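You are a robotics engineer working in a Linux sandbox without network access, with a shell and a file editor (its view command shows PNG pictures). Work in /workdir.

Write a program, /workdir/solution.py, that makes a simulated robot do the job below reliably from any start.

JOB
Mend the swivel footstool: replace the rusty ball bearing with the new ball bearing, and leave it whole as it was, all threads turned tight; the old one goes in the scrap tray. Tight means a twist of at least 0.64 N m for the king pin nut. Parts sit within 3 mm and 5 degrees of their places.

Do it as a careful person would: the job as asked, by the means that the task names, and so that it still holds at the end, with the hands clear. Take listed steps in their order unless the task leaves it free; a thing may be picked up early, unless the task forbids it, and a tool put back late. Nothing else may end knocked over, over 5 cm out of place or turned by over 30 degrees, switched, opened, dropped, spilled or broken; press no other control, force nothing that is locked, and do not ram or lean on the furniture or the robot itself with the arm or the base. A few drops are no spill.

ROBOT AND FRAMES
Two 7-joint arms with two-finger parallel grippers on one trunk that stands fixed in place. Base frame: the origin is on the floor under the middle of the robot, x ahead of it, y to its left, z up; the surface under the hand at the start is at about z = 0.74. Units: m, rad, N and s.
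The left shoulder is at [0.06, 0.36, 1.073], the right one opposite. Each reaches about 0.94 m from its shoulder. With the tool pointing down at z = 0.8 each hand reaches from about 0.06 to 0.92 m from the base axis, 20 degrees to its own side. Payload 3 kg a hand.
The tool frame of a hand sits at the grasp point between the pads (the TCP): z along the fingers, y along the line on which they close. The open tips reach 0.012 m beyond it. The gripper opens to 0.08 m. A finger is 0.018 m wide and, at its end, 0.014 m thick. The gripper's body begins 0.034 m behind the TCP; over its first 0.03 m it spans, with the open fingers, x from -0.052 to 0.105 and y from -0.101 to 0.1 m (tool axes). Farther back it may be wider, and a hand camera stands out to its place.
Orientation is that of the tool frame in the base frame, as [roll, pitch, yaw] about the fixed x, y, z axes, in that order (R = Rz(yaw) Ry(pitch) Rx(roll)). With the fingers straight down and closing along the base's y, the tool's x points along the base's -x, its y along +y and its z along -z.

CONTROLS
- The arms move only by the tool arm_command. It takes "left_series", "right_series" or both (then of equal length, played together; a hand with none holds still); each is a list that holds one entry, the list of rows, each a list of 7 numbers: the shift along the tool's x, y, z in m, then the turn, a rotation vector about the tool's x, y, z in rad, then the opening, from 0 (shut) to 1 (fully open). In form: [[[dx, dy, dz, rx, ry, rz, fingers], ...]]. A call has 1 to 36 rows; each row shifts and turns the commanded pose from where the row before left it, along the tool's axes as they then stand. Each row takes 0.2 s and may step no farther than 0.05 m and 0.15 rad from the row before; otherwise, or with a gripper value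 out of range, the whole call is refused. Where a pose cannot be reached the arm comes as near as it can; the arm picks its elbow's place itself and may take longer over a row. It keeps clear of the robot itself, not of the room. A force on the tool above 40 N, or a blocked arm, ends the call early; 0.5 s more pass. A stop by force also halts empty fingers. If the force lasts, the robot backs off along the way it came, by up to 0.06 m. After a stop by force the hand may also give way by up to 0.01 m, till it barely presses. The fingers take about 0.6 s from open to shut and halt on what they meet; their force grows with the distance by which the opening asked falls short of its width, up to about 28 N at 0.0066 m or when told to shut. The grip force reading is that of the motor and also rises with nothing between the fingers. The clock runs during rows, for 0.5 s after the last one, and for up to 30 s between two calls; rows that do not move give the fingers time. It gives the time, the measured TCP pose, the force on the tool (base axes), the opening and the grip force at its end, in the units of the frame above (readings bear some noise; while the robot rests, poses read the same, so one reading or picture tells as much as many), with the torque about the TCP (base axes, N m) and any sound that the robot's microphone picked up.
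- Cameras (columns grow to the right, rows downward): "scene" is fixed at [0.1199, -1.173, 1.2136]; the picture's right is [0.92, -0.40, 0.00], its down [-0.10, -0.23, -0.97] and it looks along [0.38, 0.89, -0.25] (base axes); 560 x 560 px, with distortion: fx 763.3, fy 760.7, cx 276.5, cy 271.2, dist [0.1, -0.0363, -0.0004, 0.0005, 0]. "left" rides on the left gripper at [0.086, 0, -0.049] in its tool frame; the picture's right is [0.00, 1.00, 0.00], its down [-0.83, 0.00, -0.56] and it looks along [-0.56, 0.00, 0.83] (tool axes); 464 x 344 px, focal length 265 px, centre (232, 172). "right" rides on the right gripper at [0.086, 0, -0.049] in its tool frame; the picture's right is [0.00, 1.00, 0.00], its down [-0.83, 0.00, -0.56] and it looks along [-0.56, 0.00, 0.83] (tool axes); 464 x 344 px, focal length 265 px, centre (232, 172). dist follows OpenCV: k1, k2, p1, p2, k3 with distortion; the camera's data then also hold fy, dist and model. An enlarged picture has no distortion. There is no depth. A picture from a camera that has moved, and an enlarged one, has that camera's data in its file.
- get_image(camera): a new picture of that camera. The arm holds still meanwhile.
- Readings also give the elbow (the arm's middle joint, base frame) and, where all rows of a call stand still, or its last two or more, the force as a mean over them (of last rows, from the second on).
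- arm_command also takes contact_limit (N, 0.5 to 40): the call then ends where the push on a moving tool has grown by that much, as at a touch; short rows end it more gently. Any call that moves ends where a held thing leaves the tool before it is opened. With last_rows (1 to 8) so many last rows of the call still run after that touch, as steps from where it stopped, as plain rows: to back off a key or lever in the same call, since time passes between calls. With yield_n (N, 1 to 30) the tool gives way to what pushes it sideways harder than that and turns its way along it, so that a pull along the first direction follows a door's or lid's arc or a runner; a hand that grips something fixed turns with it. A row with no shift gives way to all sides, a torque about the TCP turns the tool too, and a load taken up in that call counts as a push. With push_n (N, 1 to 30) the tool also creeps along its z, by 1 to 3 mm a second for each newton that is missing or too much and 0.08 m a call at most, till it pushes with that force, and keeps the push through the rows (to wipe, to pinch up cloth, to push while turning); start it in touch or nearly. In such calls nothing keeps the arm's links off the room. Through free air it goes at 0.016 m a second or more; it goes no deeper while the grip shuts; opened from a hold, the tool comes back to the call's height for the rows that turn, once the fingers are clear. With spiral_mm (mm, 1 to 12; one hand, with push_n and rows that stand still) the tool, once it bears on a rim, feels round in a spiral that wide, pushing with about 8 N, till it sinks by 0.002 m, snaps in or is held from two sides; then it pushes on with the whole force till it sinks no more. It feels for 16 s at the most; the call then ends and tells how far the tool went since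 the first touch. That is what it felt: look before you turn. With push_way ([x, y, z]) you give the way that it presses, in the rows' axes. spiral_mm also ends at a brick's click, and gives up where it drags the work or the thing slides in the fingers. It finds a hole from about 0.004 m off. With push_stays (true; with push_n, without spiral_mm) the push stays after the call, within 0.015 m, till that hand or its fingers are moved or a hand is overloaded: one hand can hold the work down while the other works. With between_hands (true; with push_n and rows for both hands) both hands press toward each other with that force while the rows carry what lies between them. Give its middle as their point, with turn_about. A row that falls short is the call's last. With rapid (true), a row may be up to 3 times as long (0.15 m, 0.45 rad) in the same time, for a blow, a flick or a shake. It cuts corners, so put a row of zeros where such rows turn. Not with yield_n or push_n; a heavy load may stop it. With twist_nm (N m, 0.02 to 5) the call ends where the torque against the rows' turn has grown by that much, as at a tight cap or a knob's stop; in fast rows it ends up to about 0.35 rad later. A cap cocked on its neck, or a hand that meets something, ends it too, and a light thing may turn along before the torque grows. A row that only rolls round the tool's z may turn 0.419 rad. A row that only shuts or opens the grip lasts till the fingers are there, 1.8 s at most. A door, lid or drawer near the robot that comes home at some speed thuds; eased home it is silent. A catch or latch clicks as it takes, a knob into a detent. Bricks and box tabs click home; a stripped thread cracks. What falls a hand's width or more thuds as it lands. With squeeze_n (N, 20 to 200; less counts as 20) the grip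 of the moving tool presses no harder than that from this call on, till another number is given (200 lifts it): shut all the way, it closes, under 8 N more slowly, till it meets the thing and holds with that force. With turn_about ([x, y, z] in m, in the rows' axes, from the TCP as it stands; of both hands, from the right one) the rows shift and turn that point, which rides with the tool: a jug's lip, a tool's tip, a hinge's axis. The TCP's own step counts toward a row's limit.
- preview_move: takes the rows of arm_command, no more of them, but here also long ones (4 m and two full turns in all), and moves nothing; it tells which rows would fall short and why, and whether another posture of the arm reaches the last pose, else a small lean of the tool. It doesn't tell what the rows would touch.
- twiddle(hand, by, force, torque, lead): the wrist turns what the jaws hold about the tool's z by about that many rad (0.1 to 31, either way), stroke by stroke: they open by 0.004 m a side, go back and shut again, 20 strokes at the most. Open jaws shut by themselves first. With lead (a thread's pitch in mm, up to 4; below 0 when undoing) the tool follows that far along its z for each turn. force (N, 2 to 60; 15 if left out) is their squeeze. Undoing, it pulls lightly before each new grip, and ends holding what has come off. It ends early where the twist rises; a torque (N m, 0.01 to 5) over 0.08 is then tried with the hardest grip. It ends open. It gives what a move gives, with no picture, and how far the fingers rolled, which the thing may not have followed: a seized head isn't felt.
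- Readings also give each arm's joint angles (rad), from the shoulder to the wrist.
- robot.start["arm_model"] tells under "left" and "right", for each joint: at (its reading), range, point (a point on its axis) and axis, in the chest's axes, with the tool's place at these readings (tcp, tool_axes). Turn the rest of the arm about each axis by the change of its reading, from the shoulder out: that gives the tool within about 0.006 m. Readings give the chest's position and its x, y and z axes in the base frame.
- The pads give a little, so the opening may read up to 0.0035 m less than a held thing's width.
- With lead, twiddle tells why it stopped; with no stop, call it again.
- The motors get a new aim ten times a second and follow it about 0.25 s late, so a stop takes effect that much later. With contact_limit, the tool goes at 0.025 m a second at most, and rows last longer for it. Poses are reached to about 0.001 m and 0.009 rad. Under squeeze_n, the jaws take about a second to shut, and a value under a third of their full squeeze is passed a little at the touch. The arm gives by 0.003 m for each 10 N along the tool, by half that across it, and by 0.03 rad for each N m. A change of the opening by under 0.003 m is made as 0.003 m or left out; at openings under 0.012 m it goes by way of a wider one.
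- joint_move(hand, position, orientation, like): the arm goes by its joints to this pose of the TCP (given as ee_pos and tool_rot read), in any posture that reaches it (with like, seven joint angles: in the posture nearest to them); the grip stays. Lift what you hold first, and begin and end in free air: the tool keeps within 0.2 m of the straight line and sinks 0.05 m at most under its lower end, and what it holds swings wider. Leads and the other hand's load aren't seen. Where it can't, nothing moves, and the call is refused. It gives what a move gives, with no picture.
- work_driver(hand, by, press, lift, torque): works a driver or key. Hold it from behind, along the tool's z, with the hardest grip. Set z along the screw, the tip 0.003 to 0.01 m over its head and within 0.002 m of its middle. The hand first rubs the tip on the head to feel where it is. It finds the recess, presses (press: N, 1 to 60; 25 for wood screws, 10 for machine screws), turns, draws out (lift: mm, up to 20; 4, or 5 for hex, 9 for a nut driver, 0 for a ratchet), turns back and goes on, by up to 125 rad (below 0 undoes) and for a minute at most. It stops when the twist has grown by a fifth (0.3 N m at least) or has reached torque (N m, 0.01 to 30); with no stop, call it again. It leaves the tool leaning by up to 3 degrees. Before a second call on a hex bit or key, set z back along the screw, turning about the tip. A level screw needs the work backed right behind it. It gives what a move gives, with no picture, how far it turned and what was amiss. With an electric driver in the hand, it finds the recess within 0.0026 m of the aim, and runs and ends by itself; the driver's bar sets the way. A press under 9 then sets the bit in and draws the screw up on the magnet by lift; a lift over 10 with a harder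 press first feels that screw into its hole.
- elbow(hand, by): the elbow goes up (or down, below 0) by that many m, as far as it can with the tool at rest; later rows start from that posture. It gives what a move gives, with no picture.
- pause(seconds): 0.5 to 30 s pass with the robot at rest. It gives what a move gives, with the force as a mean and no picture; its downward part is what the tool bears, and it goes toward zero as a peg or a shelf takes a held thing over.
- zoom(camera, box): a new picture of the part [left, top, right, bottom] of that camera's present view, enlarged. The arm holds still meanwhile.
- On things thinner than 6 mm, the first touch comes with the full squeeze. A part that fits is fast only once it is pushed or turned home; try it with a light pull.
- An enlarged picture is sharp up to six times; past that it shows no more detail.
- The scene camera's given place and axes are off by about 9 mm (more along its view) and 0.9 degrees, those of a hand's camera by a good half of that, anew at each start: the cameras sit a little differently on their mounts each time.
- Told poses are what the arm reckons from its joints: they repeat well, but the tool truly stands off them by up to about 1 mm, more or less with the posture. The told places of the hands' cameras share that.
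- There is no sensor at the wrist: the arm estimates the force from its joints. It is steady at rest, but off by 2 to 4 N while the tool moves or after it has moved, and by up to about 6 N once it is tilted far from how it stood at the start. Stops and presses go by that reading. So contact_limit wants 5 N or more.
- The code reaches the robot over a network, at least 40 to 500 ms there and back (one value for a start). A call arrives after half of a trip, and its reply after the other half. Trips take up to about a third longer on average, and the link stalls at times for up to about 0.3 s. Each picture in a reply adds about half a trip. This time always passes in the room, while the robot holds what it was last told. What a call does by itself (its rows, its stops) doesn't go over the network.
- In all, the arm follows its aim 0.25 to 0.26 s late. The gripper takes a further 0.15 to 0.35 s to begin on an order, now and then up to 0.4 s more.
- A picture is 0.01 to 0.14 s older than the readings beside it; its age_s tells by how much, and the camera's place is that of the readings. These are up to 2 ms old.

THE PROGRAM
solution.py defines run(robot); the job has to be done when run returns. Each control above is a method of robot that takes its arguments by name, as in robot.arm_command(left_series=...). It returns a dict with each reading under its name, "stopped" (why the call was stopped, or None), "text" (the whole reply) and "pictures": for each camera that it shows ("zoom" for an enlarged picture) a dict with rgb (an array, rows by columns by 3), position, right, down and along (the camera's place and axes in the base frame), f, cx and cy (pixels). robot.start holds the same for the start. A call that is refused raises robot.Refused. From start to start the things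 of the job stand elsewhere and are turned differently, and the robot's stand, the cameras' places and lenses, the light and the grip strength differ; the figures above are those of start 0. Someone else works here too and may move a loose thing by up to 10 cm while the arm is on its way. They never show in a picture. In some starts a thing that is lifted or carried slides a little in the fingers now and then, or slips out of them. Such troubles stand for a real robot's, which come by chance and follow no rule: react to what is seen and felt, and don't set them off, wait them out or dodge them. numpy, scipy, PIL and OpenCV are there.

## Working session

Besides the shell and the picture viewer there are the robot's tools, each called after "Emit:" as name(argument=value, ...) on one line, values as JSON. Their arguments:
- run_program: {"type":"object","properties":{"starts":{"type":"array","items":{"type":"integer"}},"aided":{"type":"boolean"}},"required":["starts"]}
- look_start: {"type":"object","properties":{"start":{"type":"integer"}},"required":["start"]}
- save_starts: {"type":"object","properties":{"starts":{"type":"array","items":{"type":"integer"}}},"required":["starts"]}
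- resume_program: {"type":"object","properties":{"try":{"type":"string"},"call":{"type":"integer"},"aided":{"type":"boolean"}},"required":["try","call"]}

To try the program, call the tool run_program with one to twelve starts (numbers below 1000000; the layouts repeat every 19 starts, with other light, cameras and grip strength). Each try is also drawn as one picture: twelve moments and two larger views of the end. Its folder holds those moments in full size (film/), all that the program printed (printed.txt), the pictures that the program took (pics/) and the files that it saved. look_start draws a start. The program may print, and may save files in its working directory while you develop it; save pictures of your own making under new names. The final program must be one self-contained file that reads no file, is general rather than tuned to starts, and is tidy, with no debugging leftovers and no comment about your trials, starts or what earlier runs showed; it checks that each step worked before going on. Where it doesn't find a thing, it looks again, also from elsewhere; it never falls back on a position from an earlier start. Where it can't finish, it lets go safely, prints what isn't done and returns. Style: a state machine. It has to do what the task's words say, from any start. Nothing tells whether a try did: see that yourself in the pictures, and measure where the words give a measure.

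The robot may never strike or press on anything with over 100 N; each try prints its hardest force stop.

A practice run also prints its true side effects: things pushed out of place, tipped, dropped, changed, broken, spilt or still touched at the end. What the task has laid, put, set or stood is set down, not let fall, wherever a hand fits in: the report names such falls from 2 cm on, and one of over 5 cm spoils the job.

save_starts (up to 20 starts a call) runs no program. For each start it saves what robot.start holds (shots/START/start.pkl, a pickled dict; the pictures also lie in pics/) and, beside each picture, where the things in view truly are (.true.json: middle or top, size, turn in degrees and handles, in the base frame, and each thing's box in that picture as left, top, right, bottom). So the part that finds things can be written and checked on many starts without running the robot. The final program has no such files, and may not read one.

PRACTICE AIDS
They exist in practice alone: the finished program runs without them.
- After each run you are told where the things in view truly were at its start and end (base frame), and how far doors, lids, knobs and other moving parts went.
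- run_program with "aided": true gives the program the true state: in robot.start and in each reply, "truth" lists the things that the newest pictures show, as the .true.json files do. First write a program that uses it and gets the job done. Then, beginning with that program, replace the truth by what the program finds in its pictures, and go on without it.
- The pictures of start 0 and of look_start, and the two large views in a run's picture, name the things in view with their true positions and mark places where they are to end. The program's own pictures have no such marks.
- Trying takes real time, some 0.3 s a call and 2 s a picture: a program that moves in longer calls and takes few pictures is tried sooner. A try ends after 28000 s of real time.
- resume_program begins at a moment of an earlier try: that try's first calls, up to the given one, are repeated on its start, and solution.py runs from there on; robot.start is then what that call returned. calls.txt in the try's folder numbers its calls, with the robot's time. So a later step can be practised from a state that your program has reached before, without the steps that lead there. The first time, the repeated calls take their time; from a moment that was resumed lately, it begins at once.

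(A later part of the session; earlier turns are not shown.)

```bash
cd /workdir && ./build.sh final && python3 dev/lint.py; wc -l solution.py; cp -r src /tmp/src_046; cat build.sh; cat dev/x_drop.py
```

```text
unused local turn moved
unused local points surroundings
unused local side __init__
unused local trial misfit
unused local mount misfit
unused local x hand_room
unused local y hand_room
unused local z hand_room
unused local guess right_way_round
unused local centred strewn
unused local middle strewn
unused local room usable
unused local wrist_room usable
unused local reach cross_check
unused local pitches sight_load
unused local yaw plan_pinch
unused local way plan_pinch
unused local point plan_pinch
unused local height lay_out
unused local across plan_drag
unused local view study_seat
unused local way study_seat
unused local floor tray_places
unused local start start_nut
unused local point steadying_pose
unused local across seat_jaw
unused local sway seat_jaw
unused local start seat_jaw
unused local rest seat_jaw
unused globals {'run'}
unused methods set() unused attrs set()
unknown attrs {'TOOL_AXES', 'CELL', 'WRIST_ASIDE', 'MIDDLE', 'FULL_OPENING', 'WRIST_BEHIND'}
long [1192]
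2313 solution.py
#!/bin/bash
# ./build.sh [extra]  -> development build; ./build.sh final -> clean build
cd /workdir
if [ "$1" = final ]; then cat src/p[0-9]*.py | grep -v '#dbg$' > solution.py
else cat src/p[0-9]*.py dev/dbg.py $1 > solution.py; fi
python3 -m py_compile solution.py

import random as _rd
MOST_VISITS=16
_play=Arm.play
_drops=Counter()
def _dplay(self,poses,**o):
    job=DBG.job
    if not hasattr(DBG,'rng'): DBG.rng=_rd.Random(SEED+int(1e4*sum(job.robot.start['left_ee_pos']))+int(1e4*job.robot.start['right_ee_pos'][1]))
    t=self.load
    if t is not None and job.stool is not None and self.opening==0 and t.name in DROP and not (t.on_stool and t.place is not None) and self.pose[2,3]>0.80:
        p,most,near=DROP[t.name]
        k=DBG.rng.randrange(len(poses))
        if _drops[t.name]<most and sum(_drops.values())<TOTAL and distance(poses[k],job.stool)<near and DBG.rng.random()<p:
            _drops[t.name]+=1
            if k:
                s=_play(self,poses[:k],**o)
                if s: return s
            log('INDUCED DROP',t.name,fmt(self.pose),fmt(self.pose@self.held),'stool',fmt(job.stool))
            self.robot.arm_command(**{self.side+'_series':[[[0]*6+[min(1,(self.width+0.008)/0.08)]]*7]})
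            _play(self,[self.aim]*4)
            return _play(self,poses[k:],**o)
    return _play(self,poses,**o)
Arm.play=_dplay
```

```bash
cd /workdir && cat src/p0_head.py src/p3_*.py
```

```text
"""Mend the swivel footstool: swap its rusty ball bearing for the new one.

The left hand does the work on the stool. The right hand steadies the stool
against the spanner and carries what lies out of the left hand's reach. Things
are found by matching their outlines in the pictures of the hand cameras.

Poses are 4x4 matrices. A thing's frame lies in the middle of its top face. A
hand's frame lies at its TCP, z toward the wrist and x away from its camera.
"""
import math
from collections import Counter, namedtuple
from contextlib import suppress
from itertools import product, takewhile
from math import pi, radians

import cv2
import numpy as np
from scipy.ndimage import gaussian_filter1d
from scipy.spatial import KDTree
from scipy.spatial.transform import Rotation


# ---------------------------------------------------------------- poses

def pose(x=0.0, y=0.0, z=0.0, yaw=0.0, pitch=0.0):
    cos, sin, cos_pitch, sin_pitch = math.cos(yaw), math.sin(yaw), math.cos(pitch), math.sin(pitch)
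    return np.array([[cos * cos_pitch, -sin, cos * sin_pitch, x], [sin * cos_pitch, cos, sin * sin_pitch, y],
                     [-sin_pitch, 0.0, cos_pitch, z], [0.0, 0.0, 0.0, 1.0]])


def from_twist(twist):
    """The pose of a shift followed by a rotation vector."""
    matrix = np.eye(4)
    matrix[:3, :3] = Rotation.from_rotvec(twist[3:]).as_matrix()
    matrix[:3, 3] = twist[:3]
    return matrix


def rolled(angle):
    return from_twist([0, 0, 0, angle, 0, 0])


def to_twist(matrix):
    return np.r_[matrix[:3, 3], Rotation.from_matrix(matrix[:3, :3]).as_rotvec()]


def inverse(matrix):
    return np.linalg.inv(matrix)


def transform(matrix, points):
    return np.asarray(points, float) @ matrix[:3, :3].T + matrix[:3, 3]


def raised(matrix, height):
    return pose(z=height) @ matrix


def yaw_of(matrix):
    return math.atan2(matrix[1, 0] - matrix[0, 1], matrix[0, 0] + matrix[1, 1])


def tilt_of(matrix):
    return math.acos(np.clip(matrix[2, 2], -1.0, 1.0))


def level(matrix):
    return pose(*matrix[:3, 3], yaw_of(matrix))


def wrap(angle, period=2 * pi):
    return (angle + period / 2) % period - period / 2


def distance(a, b):
    """The horizontal distance between two poses."""
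    return float(np.linalg.norm(a[:2, 3] - b[:2, 3]))


def angle_between(a, b):
    return math.acos(np.clip(((a[:3, :3] * b[:3, :3]).sum() - 1) / 2, -1.0, 1.0))


def bearing_to(origin, point):
    return math.atan2(point[1] - origin[1], point[0] - origin[0])


# ---------------------------------------------------------------- arms

class Setback(Exception):
    """A step went wrong in a way that a fresh attempt may mend."""


class Lost(Setback):
    """The thing in hand has slipped out of the fingers."""


class Arm:
    """One arm with its gripper and camera."""

    TOOL_AXES = np.array([-1.0, 1.0, -1.0])
    WRIST_BEHIND, WRIST_ASIDE = 0.207, 0.088
    FULL_OPENING = 0.08

    def __init__(self, robot, side, team):
        start = robot.start
        model = start["arm_model"][side]
        self.robot, self.side, self.team = robot, side, team
        self.shoulder = start["chest position"] + np.array(model["point"][1]) @ np.array(start["chest axes"])
        self.roll_sense = np.sign(model["axis"][6][2])
        self.roll_range = np.sort(np.array(model["range"][6]) * self.roll_sense)
        self.read(robot.pause(seconds=0.5))
        self.aim, self.first_joints = self.pose, self.joints
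        self.opening = self.FULL_OPENING
        self.camera = Camera(robot.get_image(camera=side)["pictures"][side], self.pose)
        self.load = self.held = None
        self.makeshift = False
        self.midline = 0.0
        self.barred = []
        team.append(self)

    def read(self, reply):
        side = self.side
        self.pose = pose(*reply[f"{side}_ee_pos"])
        self.pose[:3, :3] = Rotation.from_euler("xyz", reply[f"{side}_tool_rot"]).as_matrix() * self.TOOL_AXES
        self.force = np.array(reply[f"{side}_contact_force"])
        self.torque = np.array(reply[f"{side}_ft_torque"])
        self.width = reply[f"{side}_gripper_width"]
        self.squeeze = reply[f"{side}_grip_force"]
        self.joints = np.array(reply[f"{side}_joint angles"])
        self.elbow = np.array(reply[f"{side}_elbow"])
        self.hindered = any("out of reach" in name for name in reply)

    def take_reply(self, reply):
        """Takes in the readings of both arms; a stop sets every aim to the measured pose."""
        DBG.reply = reply  #dbg
        for arm in self.team:
            arm.read(reply)
            if reply["stopped"]:
                arm.aim = arm.pose
        if reply["stopped"] and "as much as was asked" not in reply["stopped"]: log(self.side, "STOP", reply["stopped"][:150], fmt(self.pose), self.force)  #dbg
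        if "sound" in reply["text"].lower() or "hear" in reply["text"].lower(): log("SOUND", [l for l in reply["text"].splitlines() if "sound" in l.lower() or "hear" in l.lower()])  #dbg
        if np.abs(self.joints[[2, 4]]).max() > 1.5 or self.joints[5] < 0.1: log("JOINTS", self.side, fmt(self.pose), self.joints)  #dbg
        if abs(self.elbow_aside()) > 0.17: log("ELBOW", self.side, "%.3f" % self.elbow_aside(), fmt(self.pose), reply[self.side + "_joint angles"])  #dbg
        if self.load and self.width < self.load.least_width:
            lost, self.load = self.load, None
            lost.lose(self.pose)
            lost.on_stool = False
            self.aim = self.pose
            raise Lost(f"the {lost.name} slipped out of the fingers")
        return reply["stopped"]

    def roll(self, hand, near=None):
        """The wrist's last joint at this pose, as the hand's turn away from the arm's direction."""
        near = self.roll_range.mean() if near is None else near
        return near + wrap(yaw_of(hand) - bearing_to(self.shoulder, hand[:3, 3]) - near)

    def wrist(self, hand):
        """Where the forearm ends at this pose: behind the hand, and a little toward the shoulder."""
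        inward = (self.shoulder - hand[:3, 3]) @ hand[:3, :2]
        return transform(hand, [*(self.WRIST_ASIDE * inward / np.linalg.norm(inward)), self.WRIST_BEHIND])

    def forearm(self, hand):
        """Points along the lower part of the forearm, as low as it may lie at this pose."""
        return np.linspace(self.wrist(hand), self.shoulder, 20)[:7]

    def stretch(self, hand):
        return np.linalg.norm(self.wrist(hand) - self.shoulder)

    def drawn_in(self, hand):
        """This pose or, if it overstretches the arm, one as much nearer to the shoulder as it takes."""
        inward = pose(yaw=bearing_to(hand[:3, 3], self.shoulder))[:3, 0]
        return pose(*inward * 1.1 * max(0.0, self.stretch(hand) - 0.716)) @ hand

    def reaches(self, hand, stretch=0.70, margin=0.12):
        low, high = self.roll_range
        return 0.27 < self.stretch(hand) < stretch and low + margin < self.roll(hand) < high - margin

    def is_barred(self, hand):
        return any(distance(hand, barred) < 0.03 and angle_between(hand, barred) < 0.3 for barred in self.barred)

    def elbow_aside(self):
        """How far the elbow stands to the left of the upright plane through shoulder and wrist."""
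        wrist = transform(self.pose, (0, 0, self.WRIST_BEHIND))
        return (self.elbow - self.shoulder) @ pose(yaw=bearing_to(self.shoulder, wrist))[:3, 1]

    def mend_posture(self):
        """Brings the elbow back on top if it has swung out, and unwinds a shoulder or wrist that has flipped over."""
        if abs(self.elbow_aside()) > 0.12:
            self.take_reply(self.robot.elbow(hand=self.side, by=0.3))
            self.aim = self.pose
        if np.abs(self.joints[[2, 4]]).max() > 2.0:
            log("UNWIND", self.side, fmt(self.pose), self.joints)  #dbg
            ahead = [0.5, float(self.shoulder[1]), 1.1]
            try:
                self.swing_over(pose(*ahead))
            finally:
                self.take_reply(self.robot.joint_move(hand=self.side, position=ahead, orientation=[pi, 0.0, pi],
                                                      like=self.first_joints.tolist()))
                self.aim = self.pose

    def gripping(self, place, grip):
        """The pose at which the fingers, whose middle lies a little off the TCP, close evenly."""
        return place @ grip @ pose(y=-self.midline)

    def short_of(self, hand):
        """How far the hand has yet to go along its axis to this pose."""
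        return (self.pose - hand)[:3, 3] @ hand[:3, 2]

    def route(self, goal, step):
        """Poses on a straight way to the goal, turning the way that the wrist allows."""
        first = self.roll(self.aim, self.joints[6] * self.roll_sense)
        last = self.roll(goal, first) if abs(self.roll(goal, first) - first) < 0.2 else self.roll(goal)
        ends = []
        for hand, roll in ((self.aim, first), (goal, last)):
            yaw = bearing_to(self.shoulder, hand[:3, 3]) + roll
            ends.append(np.r_[hand[:3, 3], yaw, to_twist(pose(yaw=-yaw) @ hand)[3:]])
        change = ends[1] - ends[0]
        turn = abs(change[3]) + np.linalg.norm(change[4:])
        count = max(1, math.ceil(max(np.linalg.norm(change[:3]) / step, turn / 0.14)))
        stops = (ends[0] + change * k / count for k in range(1, count + 1))
        return [pose(*stop[:4]) @ from_twist(np.r_[0, 0, 0, stop[4:]]) for stop in stops]

    def play(self, poses, **options):
        """Runs through the poses; gives the reason if the robot stopped on the way."""
        poses = [*poses, poses[-1]]
        for first in range(0, len(poses), 36):
            rows = []
            for hand in poses[first:first + 36]:
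                twist = to_twist(inverse(self.aim) @ hand) * np.tile(self.TOOL_AXES, 2)
                rows.append([*twist.tolist(), self.opening / self.FULL_OPENING])
                self.aim = hand
            stopped = self.take_reply(self.robot.arm_command(**{f"{self.side}_series": [rows]}, **options))
            if "out of reach" in DBG.reply["text"]: log("REACH", self.side, fmt(self.aim), fmt(self.pose), [v for k, v in DBG.reply.items() if "out of reach" in k])  #dbg
            if stopped or "push_n" in options:
                self.aim = self.pose
                return stopped
            miss = to_twist(inverse(self.aim) @ self.pose)
            give = np.linalg.norm(self.force) / 1200
            if np.linalg.norm(miss[:3]) > 0.015 + give or np.linalg.norm(miss[3:]) > 0.1:
                log("SHORT", self.side, fmt(self.aim), fmt(self.pose), DBG.reply[self.side + "_joint angles"])  #dbg
                self.aim = self.pose
                raise Setback(f"the {self.side} arm fell short of its way")
        return None

    def follow(self, poses):
        """Moves through free air."""
        stopped = self.play(poses)
        if stopped:
            raise Setback(f"the {self.side} arm was stopped: {stopped}")

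    def go(self, goal, step=None):
        self.follow(self.route(goal, step or (0.03 if self.load else 0.045)))

    def rise_to(self, height):
        """Goes straight up, and inward where it must to stay within reach."""
        if self.aim[2, 3] < height - 0.005:
            self.follow([self.drawn_in(hand) for hand in self.route(raised(self.aim, height - self.aim[2, 3]), 0.03)])

    def swing_over(self, goal):
        """Moves high over the table, by way of nearer points if the straight way would overstretch the arm.

        For a wide turn the hand is set upright, since a leaning wrist would sweep far round it.
        """
        if abs(self.roll(goal) - self.roll(self.aim)) > 0.8 and max(tilt_of(goal), tilt_of(self.aim)) > 0.2:
            self.go(self.drawn_in(level(self.aim)))
            self.swing_over(self.drawn_in(level(goal)))
        excess = max(map(self.stretch, self.route(goal, 0.045))) - max(0.714, self.stretch(goal))
        if excess > 0.002:
            inward = pose(*pose(yaw=bearing_to(goal[:3, 3], self.shoulder))[:3, 0] * (excess + 0.02))
            self.go(inward @ self.aim)
            self.go(inward @ goal)
        self.go(goal)
        self.aim = self.pose

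    def settle(self, goal, within=0.0004):
        self.go(goal)
        self.trim(goal, within)

    def trim(self, goal, within):
        """Works off the error that the arm is left with at its goal."""
        for _ in range(5):
            miss = to_twist(inverse(self.pose) @ goal)
            if np.linalg.norm(miss[:3]) < within and np.linalg.norm(miss[3:]) < 0.01:
                break
            self.go(self.aim @ from_twist(0.8 * miss))

    def feel(self, shift, limit=6.0, step=0.002):
        """Shifts the hand slowly; tells whether it touched something on the way."""
        return bool(self.play(self.route(pose(*shift) @ self.aim, step), contact_limit=limit))

    def feel_to(self, height, limit=6.0, step=0.002):
        return self.feel((0, 0, height - self.pose[2, 3]), limit, step)

    def set_fingers(self, opening):
        self.opening = float(np.clip(opening, 0.0, self.FULL_OPENING))
        self.play([self.aim] * 2)

    def look(self, points=None):
        """A picture of the hand camera, enlarged on the given points where that helps."""
        return self.look_into(None if points is None else self.camera.zoom_box(self.pose, points))

    def look_into(self, box):
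        reply = self.robot.zoom(camera=self.side, box=box) if box else self.robot.get_image(camera=self.side)
        DBG.picture(reply, self)  #dbg
        return View(reply["pictures"]["zoom" if box else self.side], self.camera, self.pose, self.width)
```

```bash
cd /workdir && sed -n 1192p solution.py; cat src/p4_*.py src/p5_*.py | head -c 29000
```

```text
                and (room(stand[:3, 3]) > HAND_RADIUS or (self.stool is not None and distance(stand, self.stool) < 0.2))]
# ---------------------------------------------------------------- the table

TABLE = 0.74


def tint(colours):
    """Colour without brightness: log red and log blue over green."""
    logs = np.log(np.asarray(colours, np.float32) + 8.0)
    return logs[..., ::2] - logs[..., 1:2]


class TableMap:
    """Where the table has been seen to be bare, and where only low things lie on it."""

    CELL = 0.005

    def __init__(self):
        x, y = np.meshgrid(np.arange(0.1, 1.2, self.CELL), np.arange(-0.7, 0.9, self.CELL), indexing="ij")
        self.points = np.dstack([x, y, np.full_like(x, TABLE)])
        self.bare, self.low, self.airspace = np.zeros((3, *x.shape), bool)

    def add(self, view):
        """Marks the large even patch that has the colour most common in this view."""
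        pixels = view.project(self.points)
        seen = view.in_sight(pixels)
        colours = cv2.medianBlur(view.sample(pixels, cv2.medianBlur(view.image, 5)), 3)
        tints = tint(colours)
        counts, reds, blues = np.histogram2d(*tints[seen].T, bins=40, range=[[-1, 1], [-1, 1]])
        counts = cv2.GaussianBlur(counts, (0, 0), 1.0) * (blues[None, :-1] > reds[:-1, None] + 0.08)
        red, blue = np.unravel_index(counts.argmax(), counts.shape)
        alike = np.linalg.norm(tints - [reds[red] + 0.025, blues[blue] + 0.025], axis=2) < 0.19
        logs = np.log(colours + 8.0)
        contrast = cv2.morphologyEx(logs, cv2.MORPH_GRADIENT, np.ones((3, 3))).max(2)
        _, patches = cv2.connectedComponents((seen & alike & (contrast < 0.12)).astype(np.uint8), connectivity=4)
        sizes = np.bincount(patches[patches > 0], minlength=2)
        patch = (patches == sizes.argmax()) & (patches > 0)
        if patch.any():
            view.camera.table_tints.append(np.median(tints[patch], axis=0))
        self.bare |= cv2.morphologyEx(patch.astype(np.uint8), cv2.MORPH_CLOSE, np.ones((5, 5))) > 0
        hull = cv2.convexHull(cv2.findNonZero((self.bare | self.within((0.1, 0.0), 0.55)).astype(np.uint8)))
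        self.airspace = cv2.fillConvexPoly(np.zeros(patch.shape, np.uint8), hull, 1) > 0

    def within(self, centre, radius):
        return np.linalg.norm(self.points[..., :2] - centre[:2], axis=2) < radius

    def under(self, thing, margin=0.0):
        return np.any([self.within(transform(thing.place, (x, 0, 0)), radius + margin)
                       for x, radius in thing.footprint], axis=0)

    def clearance(self, free):
        """A function that gives the distance from points to the nearest cell that is not free."""
        distances = cv2.distanceTransform(free.astype(np.uint8), cv2.DIST_L2, 5) * self.CELL

        def at(points):
            cells = np.round((np.asarray(points)[..., :2] - self.points[0, 0, :2]) / self.CELL).astype(int)
            cells = np.clip(cells, 0, np.array(free.shape) - 1)
            return distances[cells[..., 0], cells[..., 1]]
        return at

    def room(self):
        return self.clearance(self.bare | self.low)

    def wrist_room(self):
        """A function that tells whether a hand's wrist keeps off any wall that may stand at the table's edge."""
        gaps = self.clearance(self.airspace)
        return lambda hand: gaps(transform(hand, (0, 0, 0.28))) > min(0.09, gaps(hand[:3, 3]) - 0.015)

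    def is_open(self, points):
        """Tells whether most of these points lie over the table, away from its edge and from tall things."""
        return np.median(self.room()(points)) > 0.012


# ---------------------------------------------------------------- finding and handling

PIN_TOP = 0.884
TIPS = 0.012
TIP_GAP = 0.0016
HAND_RADIUS, FOREARM_RADIUS = 0.115, 0.07
HAND_OUTLINE = [(x, side * y, 0) for side in (-1, 1)
                for x, y in ((0.052, 0.03), (0.032, 0.1), (-0.032, 0.1), (-0.105, 0.03))]
YAWS = np.arange(-pi, pi, pi / 6)
LEDGES = (TABLE, TABLE + 0.035, TABLE + 0.125)
FAIR, SURE = 0.45, 0.55

# How far a pose may stray from the expected one: along x, y, z, and about them.
UPRIGHT = [0.01, 0.01, 0.0001, 0.001, 0.001, 0.1]
LYING = [0.01, 0.01, 0.0015, 0.01, 0.01, 0.1]
ROUGHLY = [0.01, 0.01, 0.008, 0.02, 0.02, 0.1]
ASKEW = [0.015, 0.015, 0.015, 0.15, 0.15, 0.15]
IN_HAND = [0.005, 0.001, 0.003, 0.01, 0.1, 0.03]
PIVOTED = [0.005, 0.001, 0.0001, 0.01, 0.1, 0.03]


class Stuck(Exception):
    """The job cannot go on."""


def tip_height(hand, opening):
    """The height of the fingertips' lowest corner."""
    corners = list(product((-0.009, 0.009), (-opening / 2 - 0.014, opening / 2 + 0.014), [-TIPS]))
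    return transform(hand, corners)[:, 2].min()


def off_table(hand, opening):
    """This pose, raised as far as it takes to keep the fingertips off the table."""
    return raised(hand, max(0.0, TABLE + TIP_GAP - tip_height(hand, opening)))


def hand_room(hand, width, opening, points):
    """The least gap to the table or these points, for a hand that comes in along its axis and shuts to this width."""
    x, y, z = transform(inverse(hand), points).T
    parts = ((-0.01, 0.01, width / 2 or -1, opening / 2 + 0.016, -TIPS),
             (-0.011, 0.011, -1, opening / 2 + 0.035, 0.015),
             (-0.033, 0.033, -1, 0.1, 0.034), (-0.105, 0.052, -1, 0.035, 0.034))
    gaps = [np.max([back - x, x - front, inner - abs(y), abs(y) - outer, bottom - z], axis=0).min(initial=1.0)
            for back, front, inner, outer, bottom in parts]
    return min(*gaps, transform(hand @ pose(z=0.034), HAND_OUTLINE)[:, 2].min() - TABLE - 0.004)


class Bench:
    """The two arms, the things on the table, and the ways to find and move them."""

    def __init__(self, robot):
        self.robot = robot
        self.arms = []
        self.left, self.right = Arm(robot, "left", self.arms), Arm(robot, "right", self.arms)
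        self.table = TableMap()
        self.stool = None
        self.lookouts = [(arm, pose(x, y, 1.08, 0, radians(pitch))) for arm, x, y, pitch in (
            (self.left, 0.48, 0.36, 34), (self.left, 0.68, 0.28, 26),
            (self.right, 0.48, -0.16, 34), (self.right, 0.68, -0.14, 26))]

        leaning = [(tilt, 0) for tilt in (15, 30, 45, 60, 80)]
        self.seat = Thing("seat", SEAT, 0.046, 0.002, 2 * pi, [(0, 0.12)], seated=0.025, detail=SLOTS,
                          grips=[pose(z=-0.008, yaw=yaw) for yaw in (0, pi)], width=0.030, standoff=0.11,
                          tumbles=product((12, 25, 38, 52), range(0, 180, 20)))
        self.nut = Thing("nut", NUT, 0.0082, 0.0004, pi / 3, [(0, 0.04)], seated=0.0,
                         grips=[pose(z=0.005, yaw=pi / 6)], width=0.017, standoff=0.045, tumbles=[(30, 0), (90, 0)])
        self.cross = Thing("cross", CROSS, 0.008, 0.0012, pi / 2, [(0, 0.095)], seated=-0.009, standoff=0.1,
                           grips=[pose(z=0.005, yaw=(k + 0.5) * pi / 2) for k in range(4)], width=0.052,
                           tumbles=product((12, 25, 40, 55), (0, 30, 60)))
        self.ring = Thing("ring", RING, 0.009, 0.0007, 0, [(0, 0.057)], seated=-0.017,
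                          grips=[pose(z=0.0042)], width=0.056, tumbles=leaning)
        self.rusty, self.new = (Thing(name, BEARING, 0.009, 0.0007, 0, [(0, 0.054)], seated=-0.027,
                                      grips=[pose(z=0.0042)], width=0.050, tumbles=leaning)
                                for name in ("rusty bearing", "new bearing"))
        self.spanner = Spanner()
        self.tray = Thing("tray", TRAY, 0.025, 0.0015, pi, [(0, 0.085)])
        self.pin = Thing("king pin", PIN, 0.0, 0.0003, 0, [(0, 0.12)], seated=0.0)
        self.base = Thing("base", FEET, 0.03, 0.002, pi / 2, [(0, 0.14)])
        self.things = [self.seat, self.nut, self.cross, self.ring, self.rusty, self.new, self.spanner, self.tray,
                       self.pin]

    # ---- getting about

    def other(self, arm):
        return self.right if arm is self.left else self.left

    def holder(self, thing):
        return next((arm for arm in self.arms if arm.load is thing), None)

    def dangles(self, arm):
        """Tells whether the hand holds the spanner by a mere pinch, from which it may swing down."""
        return arm.load is self.spanner and arm.makeshift

    def hang(self, arm):
        """How far the hand and its load may reach down under the TCP."""
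        if self.dangles(arm):
            return 0.85 * np.abs(transform(arm.held, arm.load.shape.points)).max()
        return arm.aim[2, 3] - arm.load.lowest(arm.aim @ arm.held) if arm.load else TIPS

    def safe_height(self, arm):
        """The height at which the hand and its load pass over everything on the table."""
        tops = [thing.points()[:, 2].max() for thing in self.things if thing.place is not None]
        return max([PIN_TOP, *tops]) + self.hang(arm) + 0.039

    def travel(self, arm, goal):
        """Goes up, across above everything on the table, and down to the goal."""
        height = self.safe_height(arm)
        if distance(arm.aim, goal) > 0.03 or angle_between(arm.aim, goal) > 0.3:
            arm.rise_to(height)
            arm.mend_posture()
            arm.swing_over(arm.drawn_in(raised(goal, max(0.0, height - goal[2, 3]))))
        if np.linalg.norm(to_twist(inverse(arm.aim) @ goal)) > 0.005 or (not arm.load and
                                                                         abs(arm.width - arm.opening) > 0.004):
            self.approach(arm, goal)
            arm.aim = arm.pose

    def approach(self, arm, goal):
        """Goes straight to the goal; low down beside the stool, it goes slowly and stops at a touch."""
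        if self.stool is None or goal[2, 3] > PIN_TOP - 0.02 or not 0.02 < distance(goal, self.stool) < 0.21:
            arm.go(goal)
        elif arm.play(arm.route(goal, 0.005), contact_limit=12.0):
            raise Setback(f"the {arm.side} hand met something on its way down")

    def park(self, arm):
        rest = pose(0.44, math.copysign(0.48, arm.shoulder[1]), 1.06)
        if distance(arm.aim, rest) > 0.02:
            self.travel(arm, rest)

    def use(self, arm, goal):
        """Brings an arm to the goal, with the other one out of its way."""
        self.park(self.other(arm))
        self.travel(arm, goal)

    def over(self, arm, point, height, roll=0.0):
        """The hand's pose straight over a point, with its wrist rolled this far from the middle."""
        return pose(*point[:2], point[2] + height, bearing_to(arm.shoulder, point) + roll)

    # ---- room on the table

    def lying(self, but=None):
        return [thing for thing in self.things if thing.place is not None and not thing.on_stool and thing is not but]

    def is_askew(self, thing):
        """Tells whether a loose thing leans, or lies on top of another."""
        return not thing.on_stool and (tilt_of(thing.place) > 0.01
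                                       or thing.place[2, 3] > TABLE + thing.height + 0.001)

    def obstacles(self, but):
        """Points on the stool's base and on all the other things whose places are known."""
        others = [thing for thing in self.things if thing.place is not None and thing is not but]
        return np.vstack([transform(pose(*self.stool[:3, 3], yaw_of(self.base.place)), BASE_BODY),
                          *(transform(thing.place, SEAT_BODY) for thing in others if thing is self.seat),
                          *(thing.points() for thing in others)])

    def headroom(self, but=None):
        """The distance from points to whatever may stand tall enough to meet a lowered hand."""
        low = self.table.bare | self.table.low
        low &= ~self.table.within(self.stool[:3, 3], 0.115 if self.seat.on_stool else 0.09)
        if self.seat in self.lying(but):
            low &= ~self.table.under(self.seat)
        return self.table.clearance(low)

    def rate_hands(self, arm, hands, thing, width, opening, stretch=0.7):
        """A cost for each pose of the hand at the thing: low where it has room, endless where it cannot go."""
        headroom, obstacles, own = self.headroom(thing), self.obstacles(thing), thing.points()
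        nearest, wrist_room = KDTree(obstacles).query, self.table.wrist_room()
        costs = np.full(len(hands), np.inf)
        for index, hand in enumerate(hands):
            above = hand @ pose(z=thing.standoff)
            way_in = [hand] + [raised(above, rise) for rise in np.arange(0.0, max(0.01, 0.99 - above[2, 3]), 0.03)]
            if not (tilt_of(hand) < radians(56) and arm.reaches(hand, stretch)
                    and arm.reaches(way_in[-1], stretch + 0.012) and wrist_room(above)):
                continue
            cost = 0.1 * abs(arm.roll(hand)) + 3 * tilt_of(hand)
            cost += sum(angle_between(hand, failed) < radians(25) and distance(hand, failed) < 0.04
                        for failed in thing.failed_grips)
            if not thing.on_stool:
                room = min(nearest(arm.forearm(hand))[0].min() - FOREARM_RADIUS,
                           hand_room(hand, width, opening, own[np.linalg.norm(own - hand[:3, 3], axis=1) > 0.045]),
                           *(hand_room(stop, width, opening, obstacles) for stop in [raised(hand, 0.03), *way_in]))
                if room < -0.001 or tip_height(hand, opening) < TABLE - 0.003:
                    continue
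                cost += 150 * max(0.0, 0.008 - room)
            if hand[2, 3] < TABLE + 0.08:
                cost += 40 * max(0.0, 0.04 - headroom(transform(hand, HAND_OUTLINE)).min())
            costs[index] = cost
        return costs

    def free_spot(self, thing, holder, taker):
        """A bare place on the table where one arm can lay the thing and another, or it, can take it up.

        A place with ample room and easy reach is preferred to one that merely serves.
        """
        free = self.table.bare & ~self.table.within(self.stool[:3, 3], 0.15)
        for other in self.lying(thing):
            free &= ~self.table.under(other)
        space, headroom = self.table.clearance(free), self.headroom(thing)
        aside = (-0.25, 0.3) if thing is self.seat else (-0.12, 0.18)
        wish = self.stool[:2, 3] + aside if holder is taker is self.left else np.array([0.46, 0.0])
        points = self.table.points[::3, ::3].reshape(-1, 3)
        points = points[space(points) > 0.04]
        cramped = np.maximum(0.0, 0.42 - np.linalg.norm((points - holder.shoulder)[:, :2], axis=1))
        points = points[np.argsort(np.linalg.norm(points[:, :2] - wish, axis=1) + 2 * cramped)]

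        def serves(arm, hand, stretch):
            return arm.reaches(hand, stretch, 0.4) and headroom(transform(hand, HAND_OUTLINE)).min() > 0.02

        for room, gap, stretch in ((0.09, 0.01, 0.68), (0.06, 0.0, 0.695)):
            for point, roll in product(points[headroom(points) > room], sorted(YAWS, key=abs)):
                laid = self.over(holder, point, 0.0, roll) @ holder.held
                place = pose(*laid[:2, 3], TABLE + thing.height, yaw_of(laid))
                if (all(space(transform(place, (x, 0, 0))) > radius + gap for x, radius in thing.footprint)
                        and serves(holder, place @ inverse(holder.held), stretch)
                        and any(serves(taker, turned @ grip, stretch)
                                for turned in thing.alike(place) for grip in thing.grips)):
                    return place
        raise Stuck(f"there is no free place for the {thing.name}")

    # ---- looking

    def sight(self, arm, thing, guess, reach=0.01, span=0.08, spread=LYING, shape=None, heights=(0.0,), least=SURE):
        """Looks for the thing close to a guess, from where the hand is now."""
        view = arm.look(surroundings(shape or thing.shape, guess, reach))
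        cell = max(thing.cell, view.pixel_size(guess[:3, 3]))
        guesses = [guess @ pose(z=height, yaw=turn) for turn in thing.turns(cell, span) for height in heights]
        found = locate(view, shape or thing.shape, guesses, reach, cell, spread)
        if shape is None and found.quality > 0.4:
            found = self.right_way_round(thing, found, cell, spread)
        log("sight", arm.side, thing.name, fmt(found.place), "q%.2f" % found.quality, "off", np.round(1000 * (found.place - guess)[:3, 3], 1), DBG.true(thing.name))  #dbg
        return found if found.quality >= least and self.has_its_colour(thing, found) else None

    def right_way_round(self, thing, found, cell, spread):
        """The seat's two ends look nearly alike, and so do the spanner's two faces: takes the better fit."""
        if thing is self.seat:
            shape, guess = thing.shape, found.place @ pose(yaw=pi)
        elif thing is self.spanner:
            shape, guess = carried(thing.shape, MIRROR), found.place
        else:
            return found
        other = locate(found.edges.view, shape, [guess @ pose(yaw=turn) for turn in (-0.02, 0, 0.02)],
                       0.008, cell, spread)
        log("other way", thing.name, "%.2f against %.2f" % (other.quality, found.quality))  #dbg
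        if other.quality < found.quality + 0.04:
            return found
        if thing is self.spanner:
            thing.turn_over()
        return other

    def has_its_colour(self, thing, found):
        """Tells the round parts apart: the old bearing is brown, the new one golden, the ring grey."""
        if thing not in (self.ring, self.rusty, self.new):
            return True
        view = found.edges.view
        face = tint(view.sample(view.project(transform(found.place, arc(22.5e-3, 24)[0]))))
        red, blue = np.median(face, axis=0) - np.median(view.camera.table_tints, axis=0)
        brown = red > max(0.25, -0.8 * blue)
        log("tint", thing.name, "%.2f %.2f" % (red, blue))  #dbg
        return brown if thing is self.rusty else not brown and (blue < -0.12 if thing is self.new else blue > -0.4)

    def lies_free(self, thing, place):
        """Tells whether the thing is seen about flat on the table, with nothing near that could prop it up."""
        if self.stool is None or thing.on_stool or tilt_of(place) > radians(12):
            return False
        nearest = KDTree(self.obstacles(thing)[:, :2]).query
        return (abs(transform(place, thing.shape.points.mean(0) * [1, 1, 0])[2] - TABLE - thing.height) < 0.012
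                and all(nearest(transform(place, (x, 0, 0))[:2])[0] > radius for x, radius in thing.footprint))

    def note(self, thing, place):
        """Notes a thing's pose; if it lies flat on the table as far as can be told, it is taken to do so."""
        flat = pose(*place[:2, 3], TABLE + thing.height, yaw_of(place))
        rise = transform(place - flat, thing.shape.points)[:, 2]
        if (abs(rise.mean()) < 0.003 and np.ptp(rise) < 0.008 and tilt_of(place) < radians(15)
                or self.lies_free(thing, place)):
            thing.place = flat
        else:
            thing.place = level(place) if thing.on_stool else place

    def confirm(self, arm, thing):
        """Makes sure that the thing is still where it was, and notes its exact place."""
        found = self.sight(arm, thing, thing.place, 0.015, least=FAIR if self.is_askew(thing) else SURE)
        if not found:
            thing.lose(thing.place)
            raise Setback(f"the {thing.name} is not where it was")
        turn = 0.0 if thing.period else yaw_of(inverse(found.place) @ thing.place)
        self.note(thing, found.place @ pose(yaw=turn))

    def tiles(self, arm, thing):
        """Nine overlapping parts of the camera's view, each as a picture and a point in its middle."""
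        camera, whole = arm.camera, arm.look() if thing.cell > 0.0005 else None
        for corner in product(range(3), repeat=2):
            corner = np.array(corner) * camera.size // 4
            view = whole or arm.look_into([*corner.tolist(), *(corner + camera.size // 2).tolist()])
            yield view, transform(view.pose(), [*((corner + camera.size / 4 - camera.centre) / camera.focal), 1])

    def strewn(self, tiles, thing, rests):
        """For each tile its picture, these poses of the thing in its middle, and how far round them it reaches."""
        centred = pose(*-thing.shape.points.mean(0)[:2])
        for view, middle in tiles:
            guesses = [pose(*view.at_height(middle, rest[2, 3])[:2]) @ rest @ centred for rest in rests]
            yield view, guesses, 0.27 * (view.pose()[2, 3] - rests[0][2, 3])

    def candidates(self, thing, regions, spread):
        """The three best fits of the thing round the guesses of these regions, each at another place."""
        cell, centre = 2.5 * thing.cell, thing.shape.points.mean(0)
        apart = 0.3 * np.ptp(thing.shape.points[:, 0])
        matches = []
        for view, guesses, reach in regions:
            guesses = [guess for guess in guesses if view.faces(thing.shape, guess) > 0.35]
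            if guesses:
                matches += [(*found, view) for found in match(view, thing.shape, guesses, reach, cell, pose())]
        fits, spots = [], np.zeros((0, 3))
        for score, guess, view in sorted(matches, key=lambda found: -found[0]):
            spot = view.at_height(transform(guess, centre), TABLE)
            if score < 0.3 or len(fits) == 40:
                break
            if (np.linalg.norm(spots - spot, axis=1) < apart).sum() < 5 and not self.is_taken(view, spot, thing):
                fit = refine(view, thing.shape, guess, cell, spread)
                fits.append(refine(view, thing.shape, fit.place, max(thing.cell, view.pixel_size(spot)), spread))
                spots = np.vstack([spots, spot])
        order = sorted(range(len(fits)), key=lambda index: -fits[index].quality)
        log("candidates", thing.name, [(fmt(fits[index].place), round(float(fits[index].quality), 2)) for index in order[:2]])  #dbg
        return [fits[index] for rank, index in enumerate(order) if fits[index].quality > 0.35
                and not (np.linalg.norm(spots[order[:rank]] - spots[index], axis=1) < apart).any()][:3]

    def is_taken(self, view, spot, thing):
        """Tells whether a round part is looked for where the stool's cup or another round part is seen."""
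        if thing.period or thing.on_stool:
            return False
        known = [other.place[:3, 3] for other in (self.ring, self.rusty, self.new) if other.place is not None]
        if self.stool is not None:
            known.append(self.stool[:3, 3] - [0, 0, 0.036])
        return any(np.linalg.norm(view.at_height(point, TABLE) - spot) < 0.01 for point in known)

    def scan(self, arm, thing):
        """Searches the camera's whole view for a thing that lies level, on the table or in its place on the stool."""
        ground = PIN_TOP + thing.seated - thing.height if thing.on_stool else TABLE
        rests = [raised(rest, ground) for rest in thing.flat_rests(2.5 * thing.cell)]
        for fit in self.candidates(thing, self.strewn(self.tiles(arm, thing), thing, rests), ROUGHLY):
            found = self.sight(arm, thing, fit.place, 0.006, 0.03, ROUGHLY)
            if found:
                thing.place = pose(*found.place[:2, 3], ground + thing.height, yaw_of(found.place))
                self.table.low |= self.table.under(thing, 0.09 if thing.on_stool else 0.01)
                return True
        return False

    def scan_fallen(self, arm, thing):
        """Searches the camera's whole view for a thing that may lie flat, lean, or lie on top of another."""
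        tiles, cell = list(self.tiles(arm, thing)), 2.5 * thing.cell
        flat, view = thing.flat_rests(cell), tiles[0][0]
        propped = [pose(*self.stool[:2, 3], TABLE) @ rest for rest in thing.propped_rests(cell)]
        tipped = [raised(rest, ledge) for ledge in LEDGES for rest in flat + thing.tipped_rests(cell)
                  if ledge == TABLE or tilt_of(rest) < radians(20)]

        def found_in(regions, spread, least):
            for fit in self.candidates(thing, regions, spread):
                found = self.sight(arm, thing, fit.place, 0.006, 0.03, spread, least=least)
                place = self.cross_check(arm, thing, found) if found else None
                if place is not None:
                    self.note(thing, place)
                    self.table.low |= self.table.under(thing, 0.01)
                    return True
            return False

        return (found_in(self.strewn(tiles, thing, [raised(rest, TABLE) for rest in flat]), ROUGHLY, 0.7)
                or found_in([(view, propped, 0.05)], ASKEW, SURE)
                or (thing is self.spanner and self.scan_edgewise(view))
                or found_in([*self.strewn(tiles, thing, tipped), (view, propped, 0.05)], ASKEW, FAIR))

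    def usable(self, arm, stands):
        """Those of these places to look from where the arm has reach and room."""
        room, wrist_room = self.table.room(), self.table.wrist_room()
        return [stand for stand in stands if arm.reaches(stand) and wrist_room(stand) and not arm.is_barred(stand)
                and (room(stand[:3, 3]) > HAND_RADIUS or (self.stool is not None and distance(stand, self.stool) < 0.2))]

    def stands_round(self, arm, point, back, yaws):
        """Usable poses in which the hand's camera looks down and inward at a point."""
        return self.usable(arm, [pose(*point[:2], 1.05, yaw) @ pose(-back, pitch=radians(24)) for yaw in yaws])

    def look_from(self, arm, stand):
        """Takes the camera to a stand; one that the arm does not get to is not tried again."""
        arm.barred.append(stand)
        self.use(arm, stand)
        arm.barred.pop()

    def cross_check(self, arm, thing, first):
        """Looks at a fallen thing from a second place; gives the pose on which both views agree, or None."""
        start, shape = arm.aim, thing.shape
        middle = transform(first.place, shape.points.mean(0))

        def eye(hand):
            return (hand @ arm.camera.place())[:3, 3]

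        def squareness(hand):
            return (eye(hand) - middle) @ first.place[:3, 2] / np.linalg.norm(eye(hand) - middle)

        if not self.can_rest(thing, first.place, 0.03):
            return None
        if first.quality > 0.8 and self.lies_free(thing, first.place):
            return first.place
        stands = [stand for back in (0.03, 0.1, 0.17) for stand in self.stands_round(arm, middle, back, YAWS)
                  if np.linalg.norm(eye(stand) - eye(start)) > 0.08]
        if not stands:
            return first.place if first.quality > 0.7 else None
        self.look_from(arm, max(stands, key=squareness))
        second = self.sight(arm, thing, first.place, 0.015, 0.06, ASKEW, shape, least=FAIR)
        if second:
            place, edge_sets = second.place, [first.edges, second.edges]
            for softness, reach in ((8.0, 1.5), (2.0, 1.0), (1.0, 0.6)):
                place = solve(edge_sets, place, second.place, ASKEW, softness)
                edge_sets = [find_edges(edges.view, shape, place, reach * thing.cell) for edges in edge_sets]
            qualities = [edges.quality for edges in edge_sets]
            log("both views", fmt(place), np.array(qualities), "low %.1f" % (1000 * (thing.lowest(place) - TABLE)))  #dbg
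            if min(qualities) > 0.35 and max(qualities) > SURE and self.can_rest(thing, place, 0.006):
                return place
        self.travel(arm, start)
        return None

    def can_rest(self, thing, place, slack):
        """Tells whether the thing would lie over open table in this pose, and not below it."""
        return thing.lowest(place) > TABLE - slack and self.table.is_open(transform(place, thing.shape.points))

    def scan_edgewise(self, view):
        """Looks for the spanner standing on edge, when it shows as a mere streak of nearly its length."""
        for points in view.streaks(TABLE + 0.025):
            middle = points.mean(0)
            axes = np.linalg.svd(points - middle, full_matrices=False)[2]
            along, across = axes[:2] @ (points - middle).T
            if 0.165 < np.ptp(along) < 0.225 and np.median(np.abs(across)) < 0.0023 and self.table.is_open(points):
                self.spanner.stand_on_edge(*middle[:2], TABLE + 0.014, bearing_to((0, 0), axes[0]))
                log("edgewise", fmt(self.spanner.place), middle * 1000, np.ptp(along), DBG.true("spanner"))  #dbg
                return True
        return False

    def search_stands(self, thing):
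        """Places to search from: round the stool or the spot where the thing was last seen, then all over."""
        if thing.last_seen is not None:
            if self.stool is not None and distance(thing.last_seen, self.stool) < 0.15:
                yaws = bearing_to(thing.last_seen[:3, 3], self.stool[:3, 3]) + np.radians([0, 70, -70, 140, -140])
                yield from ((self.left, stand) for stand in self.stands_round(self.left, self.stool[:3, 3], 0.07, yaws))
            for shift in ((0, 0), (-0.14, 0), (0, 0.2), (0, -0.2), (0.14, 0)):
                target = np.r_[thing.last_seen[:2, 3] + shift, 1.05]
                arm = min(self.arms, key=lambda arm: np.linalg.norm(target
```

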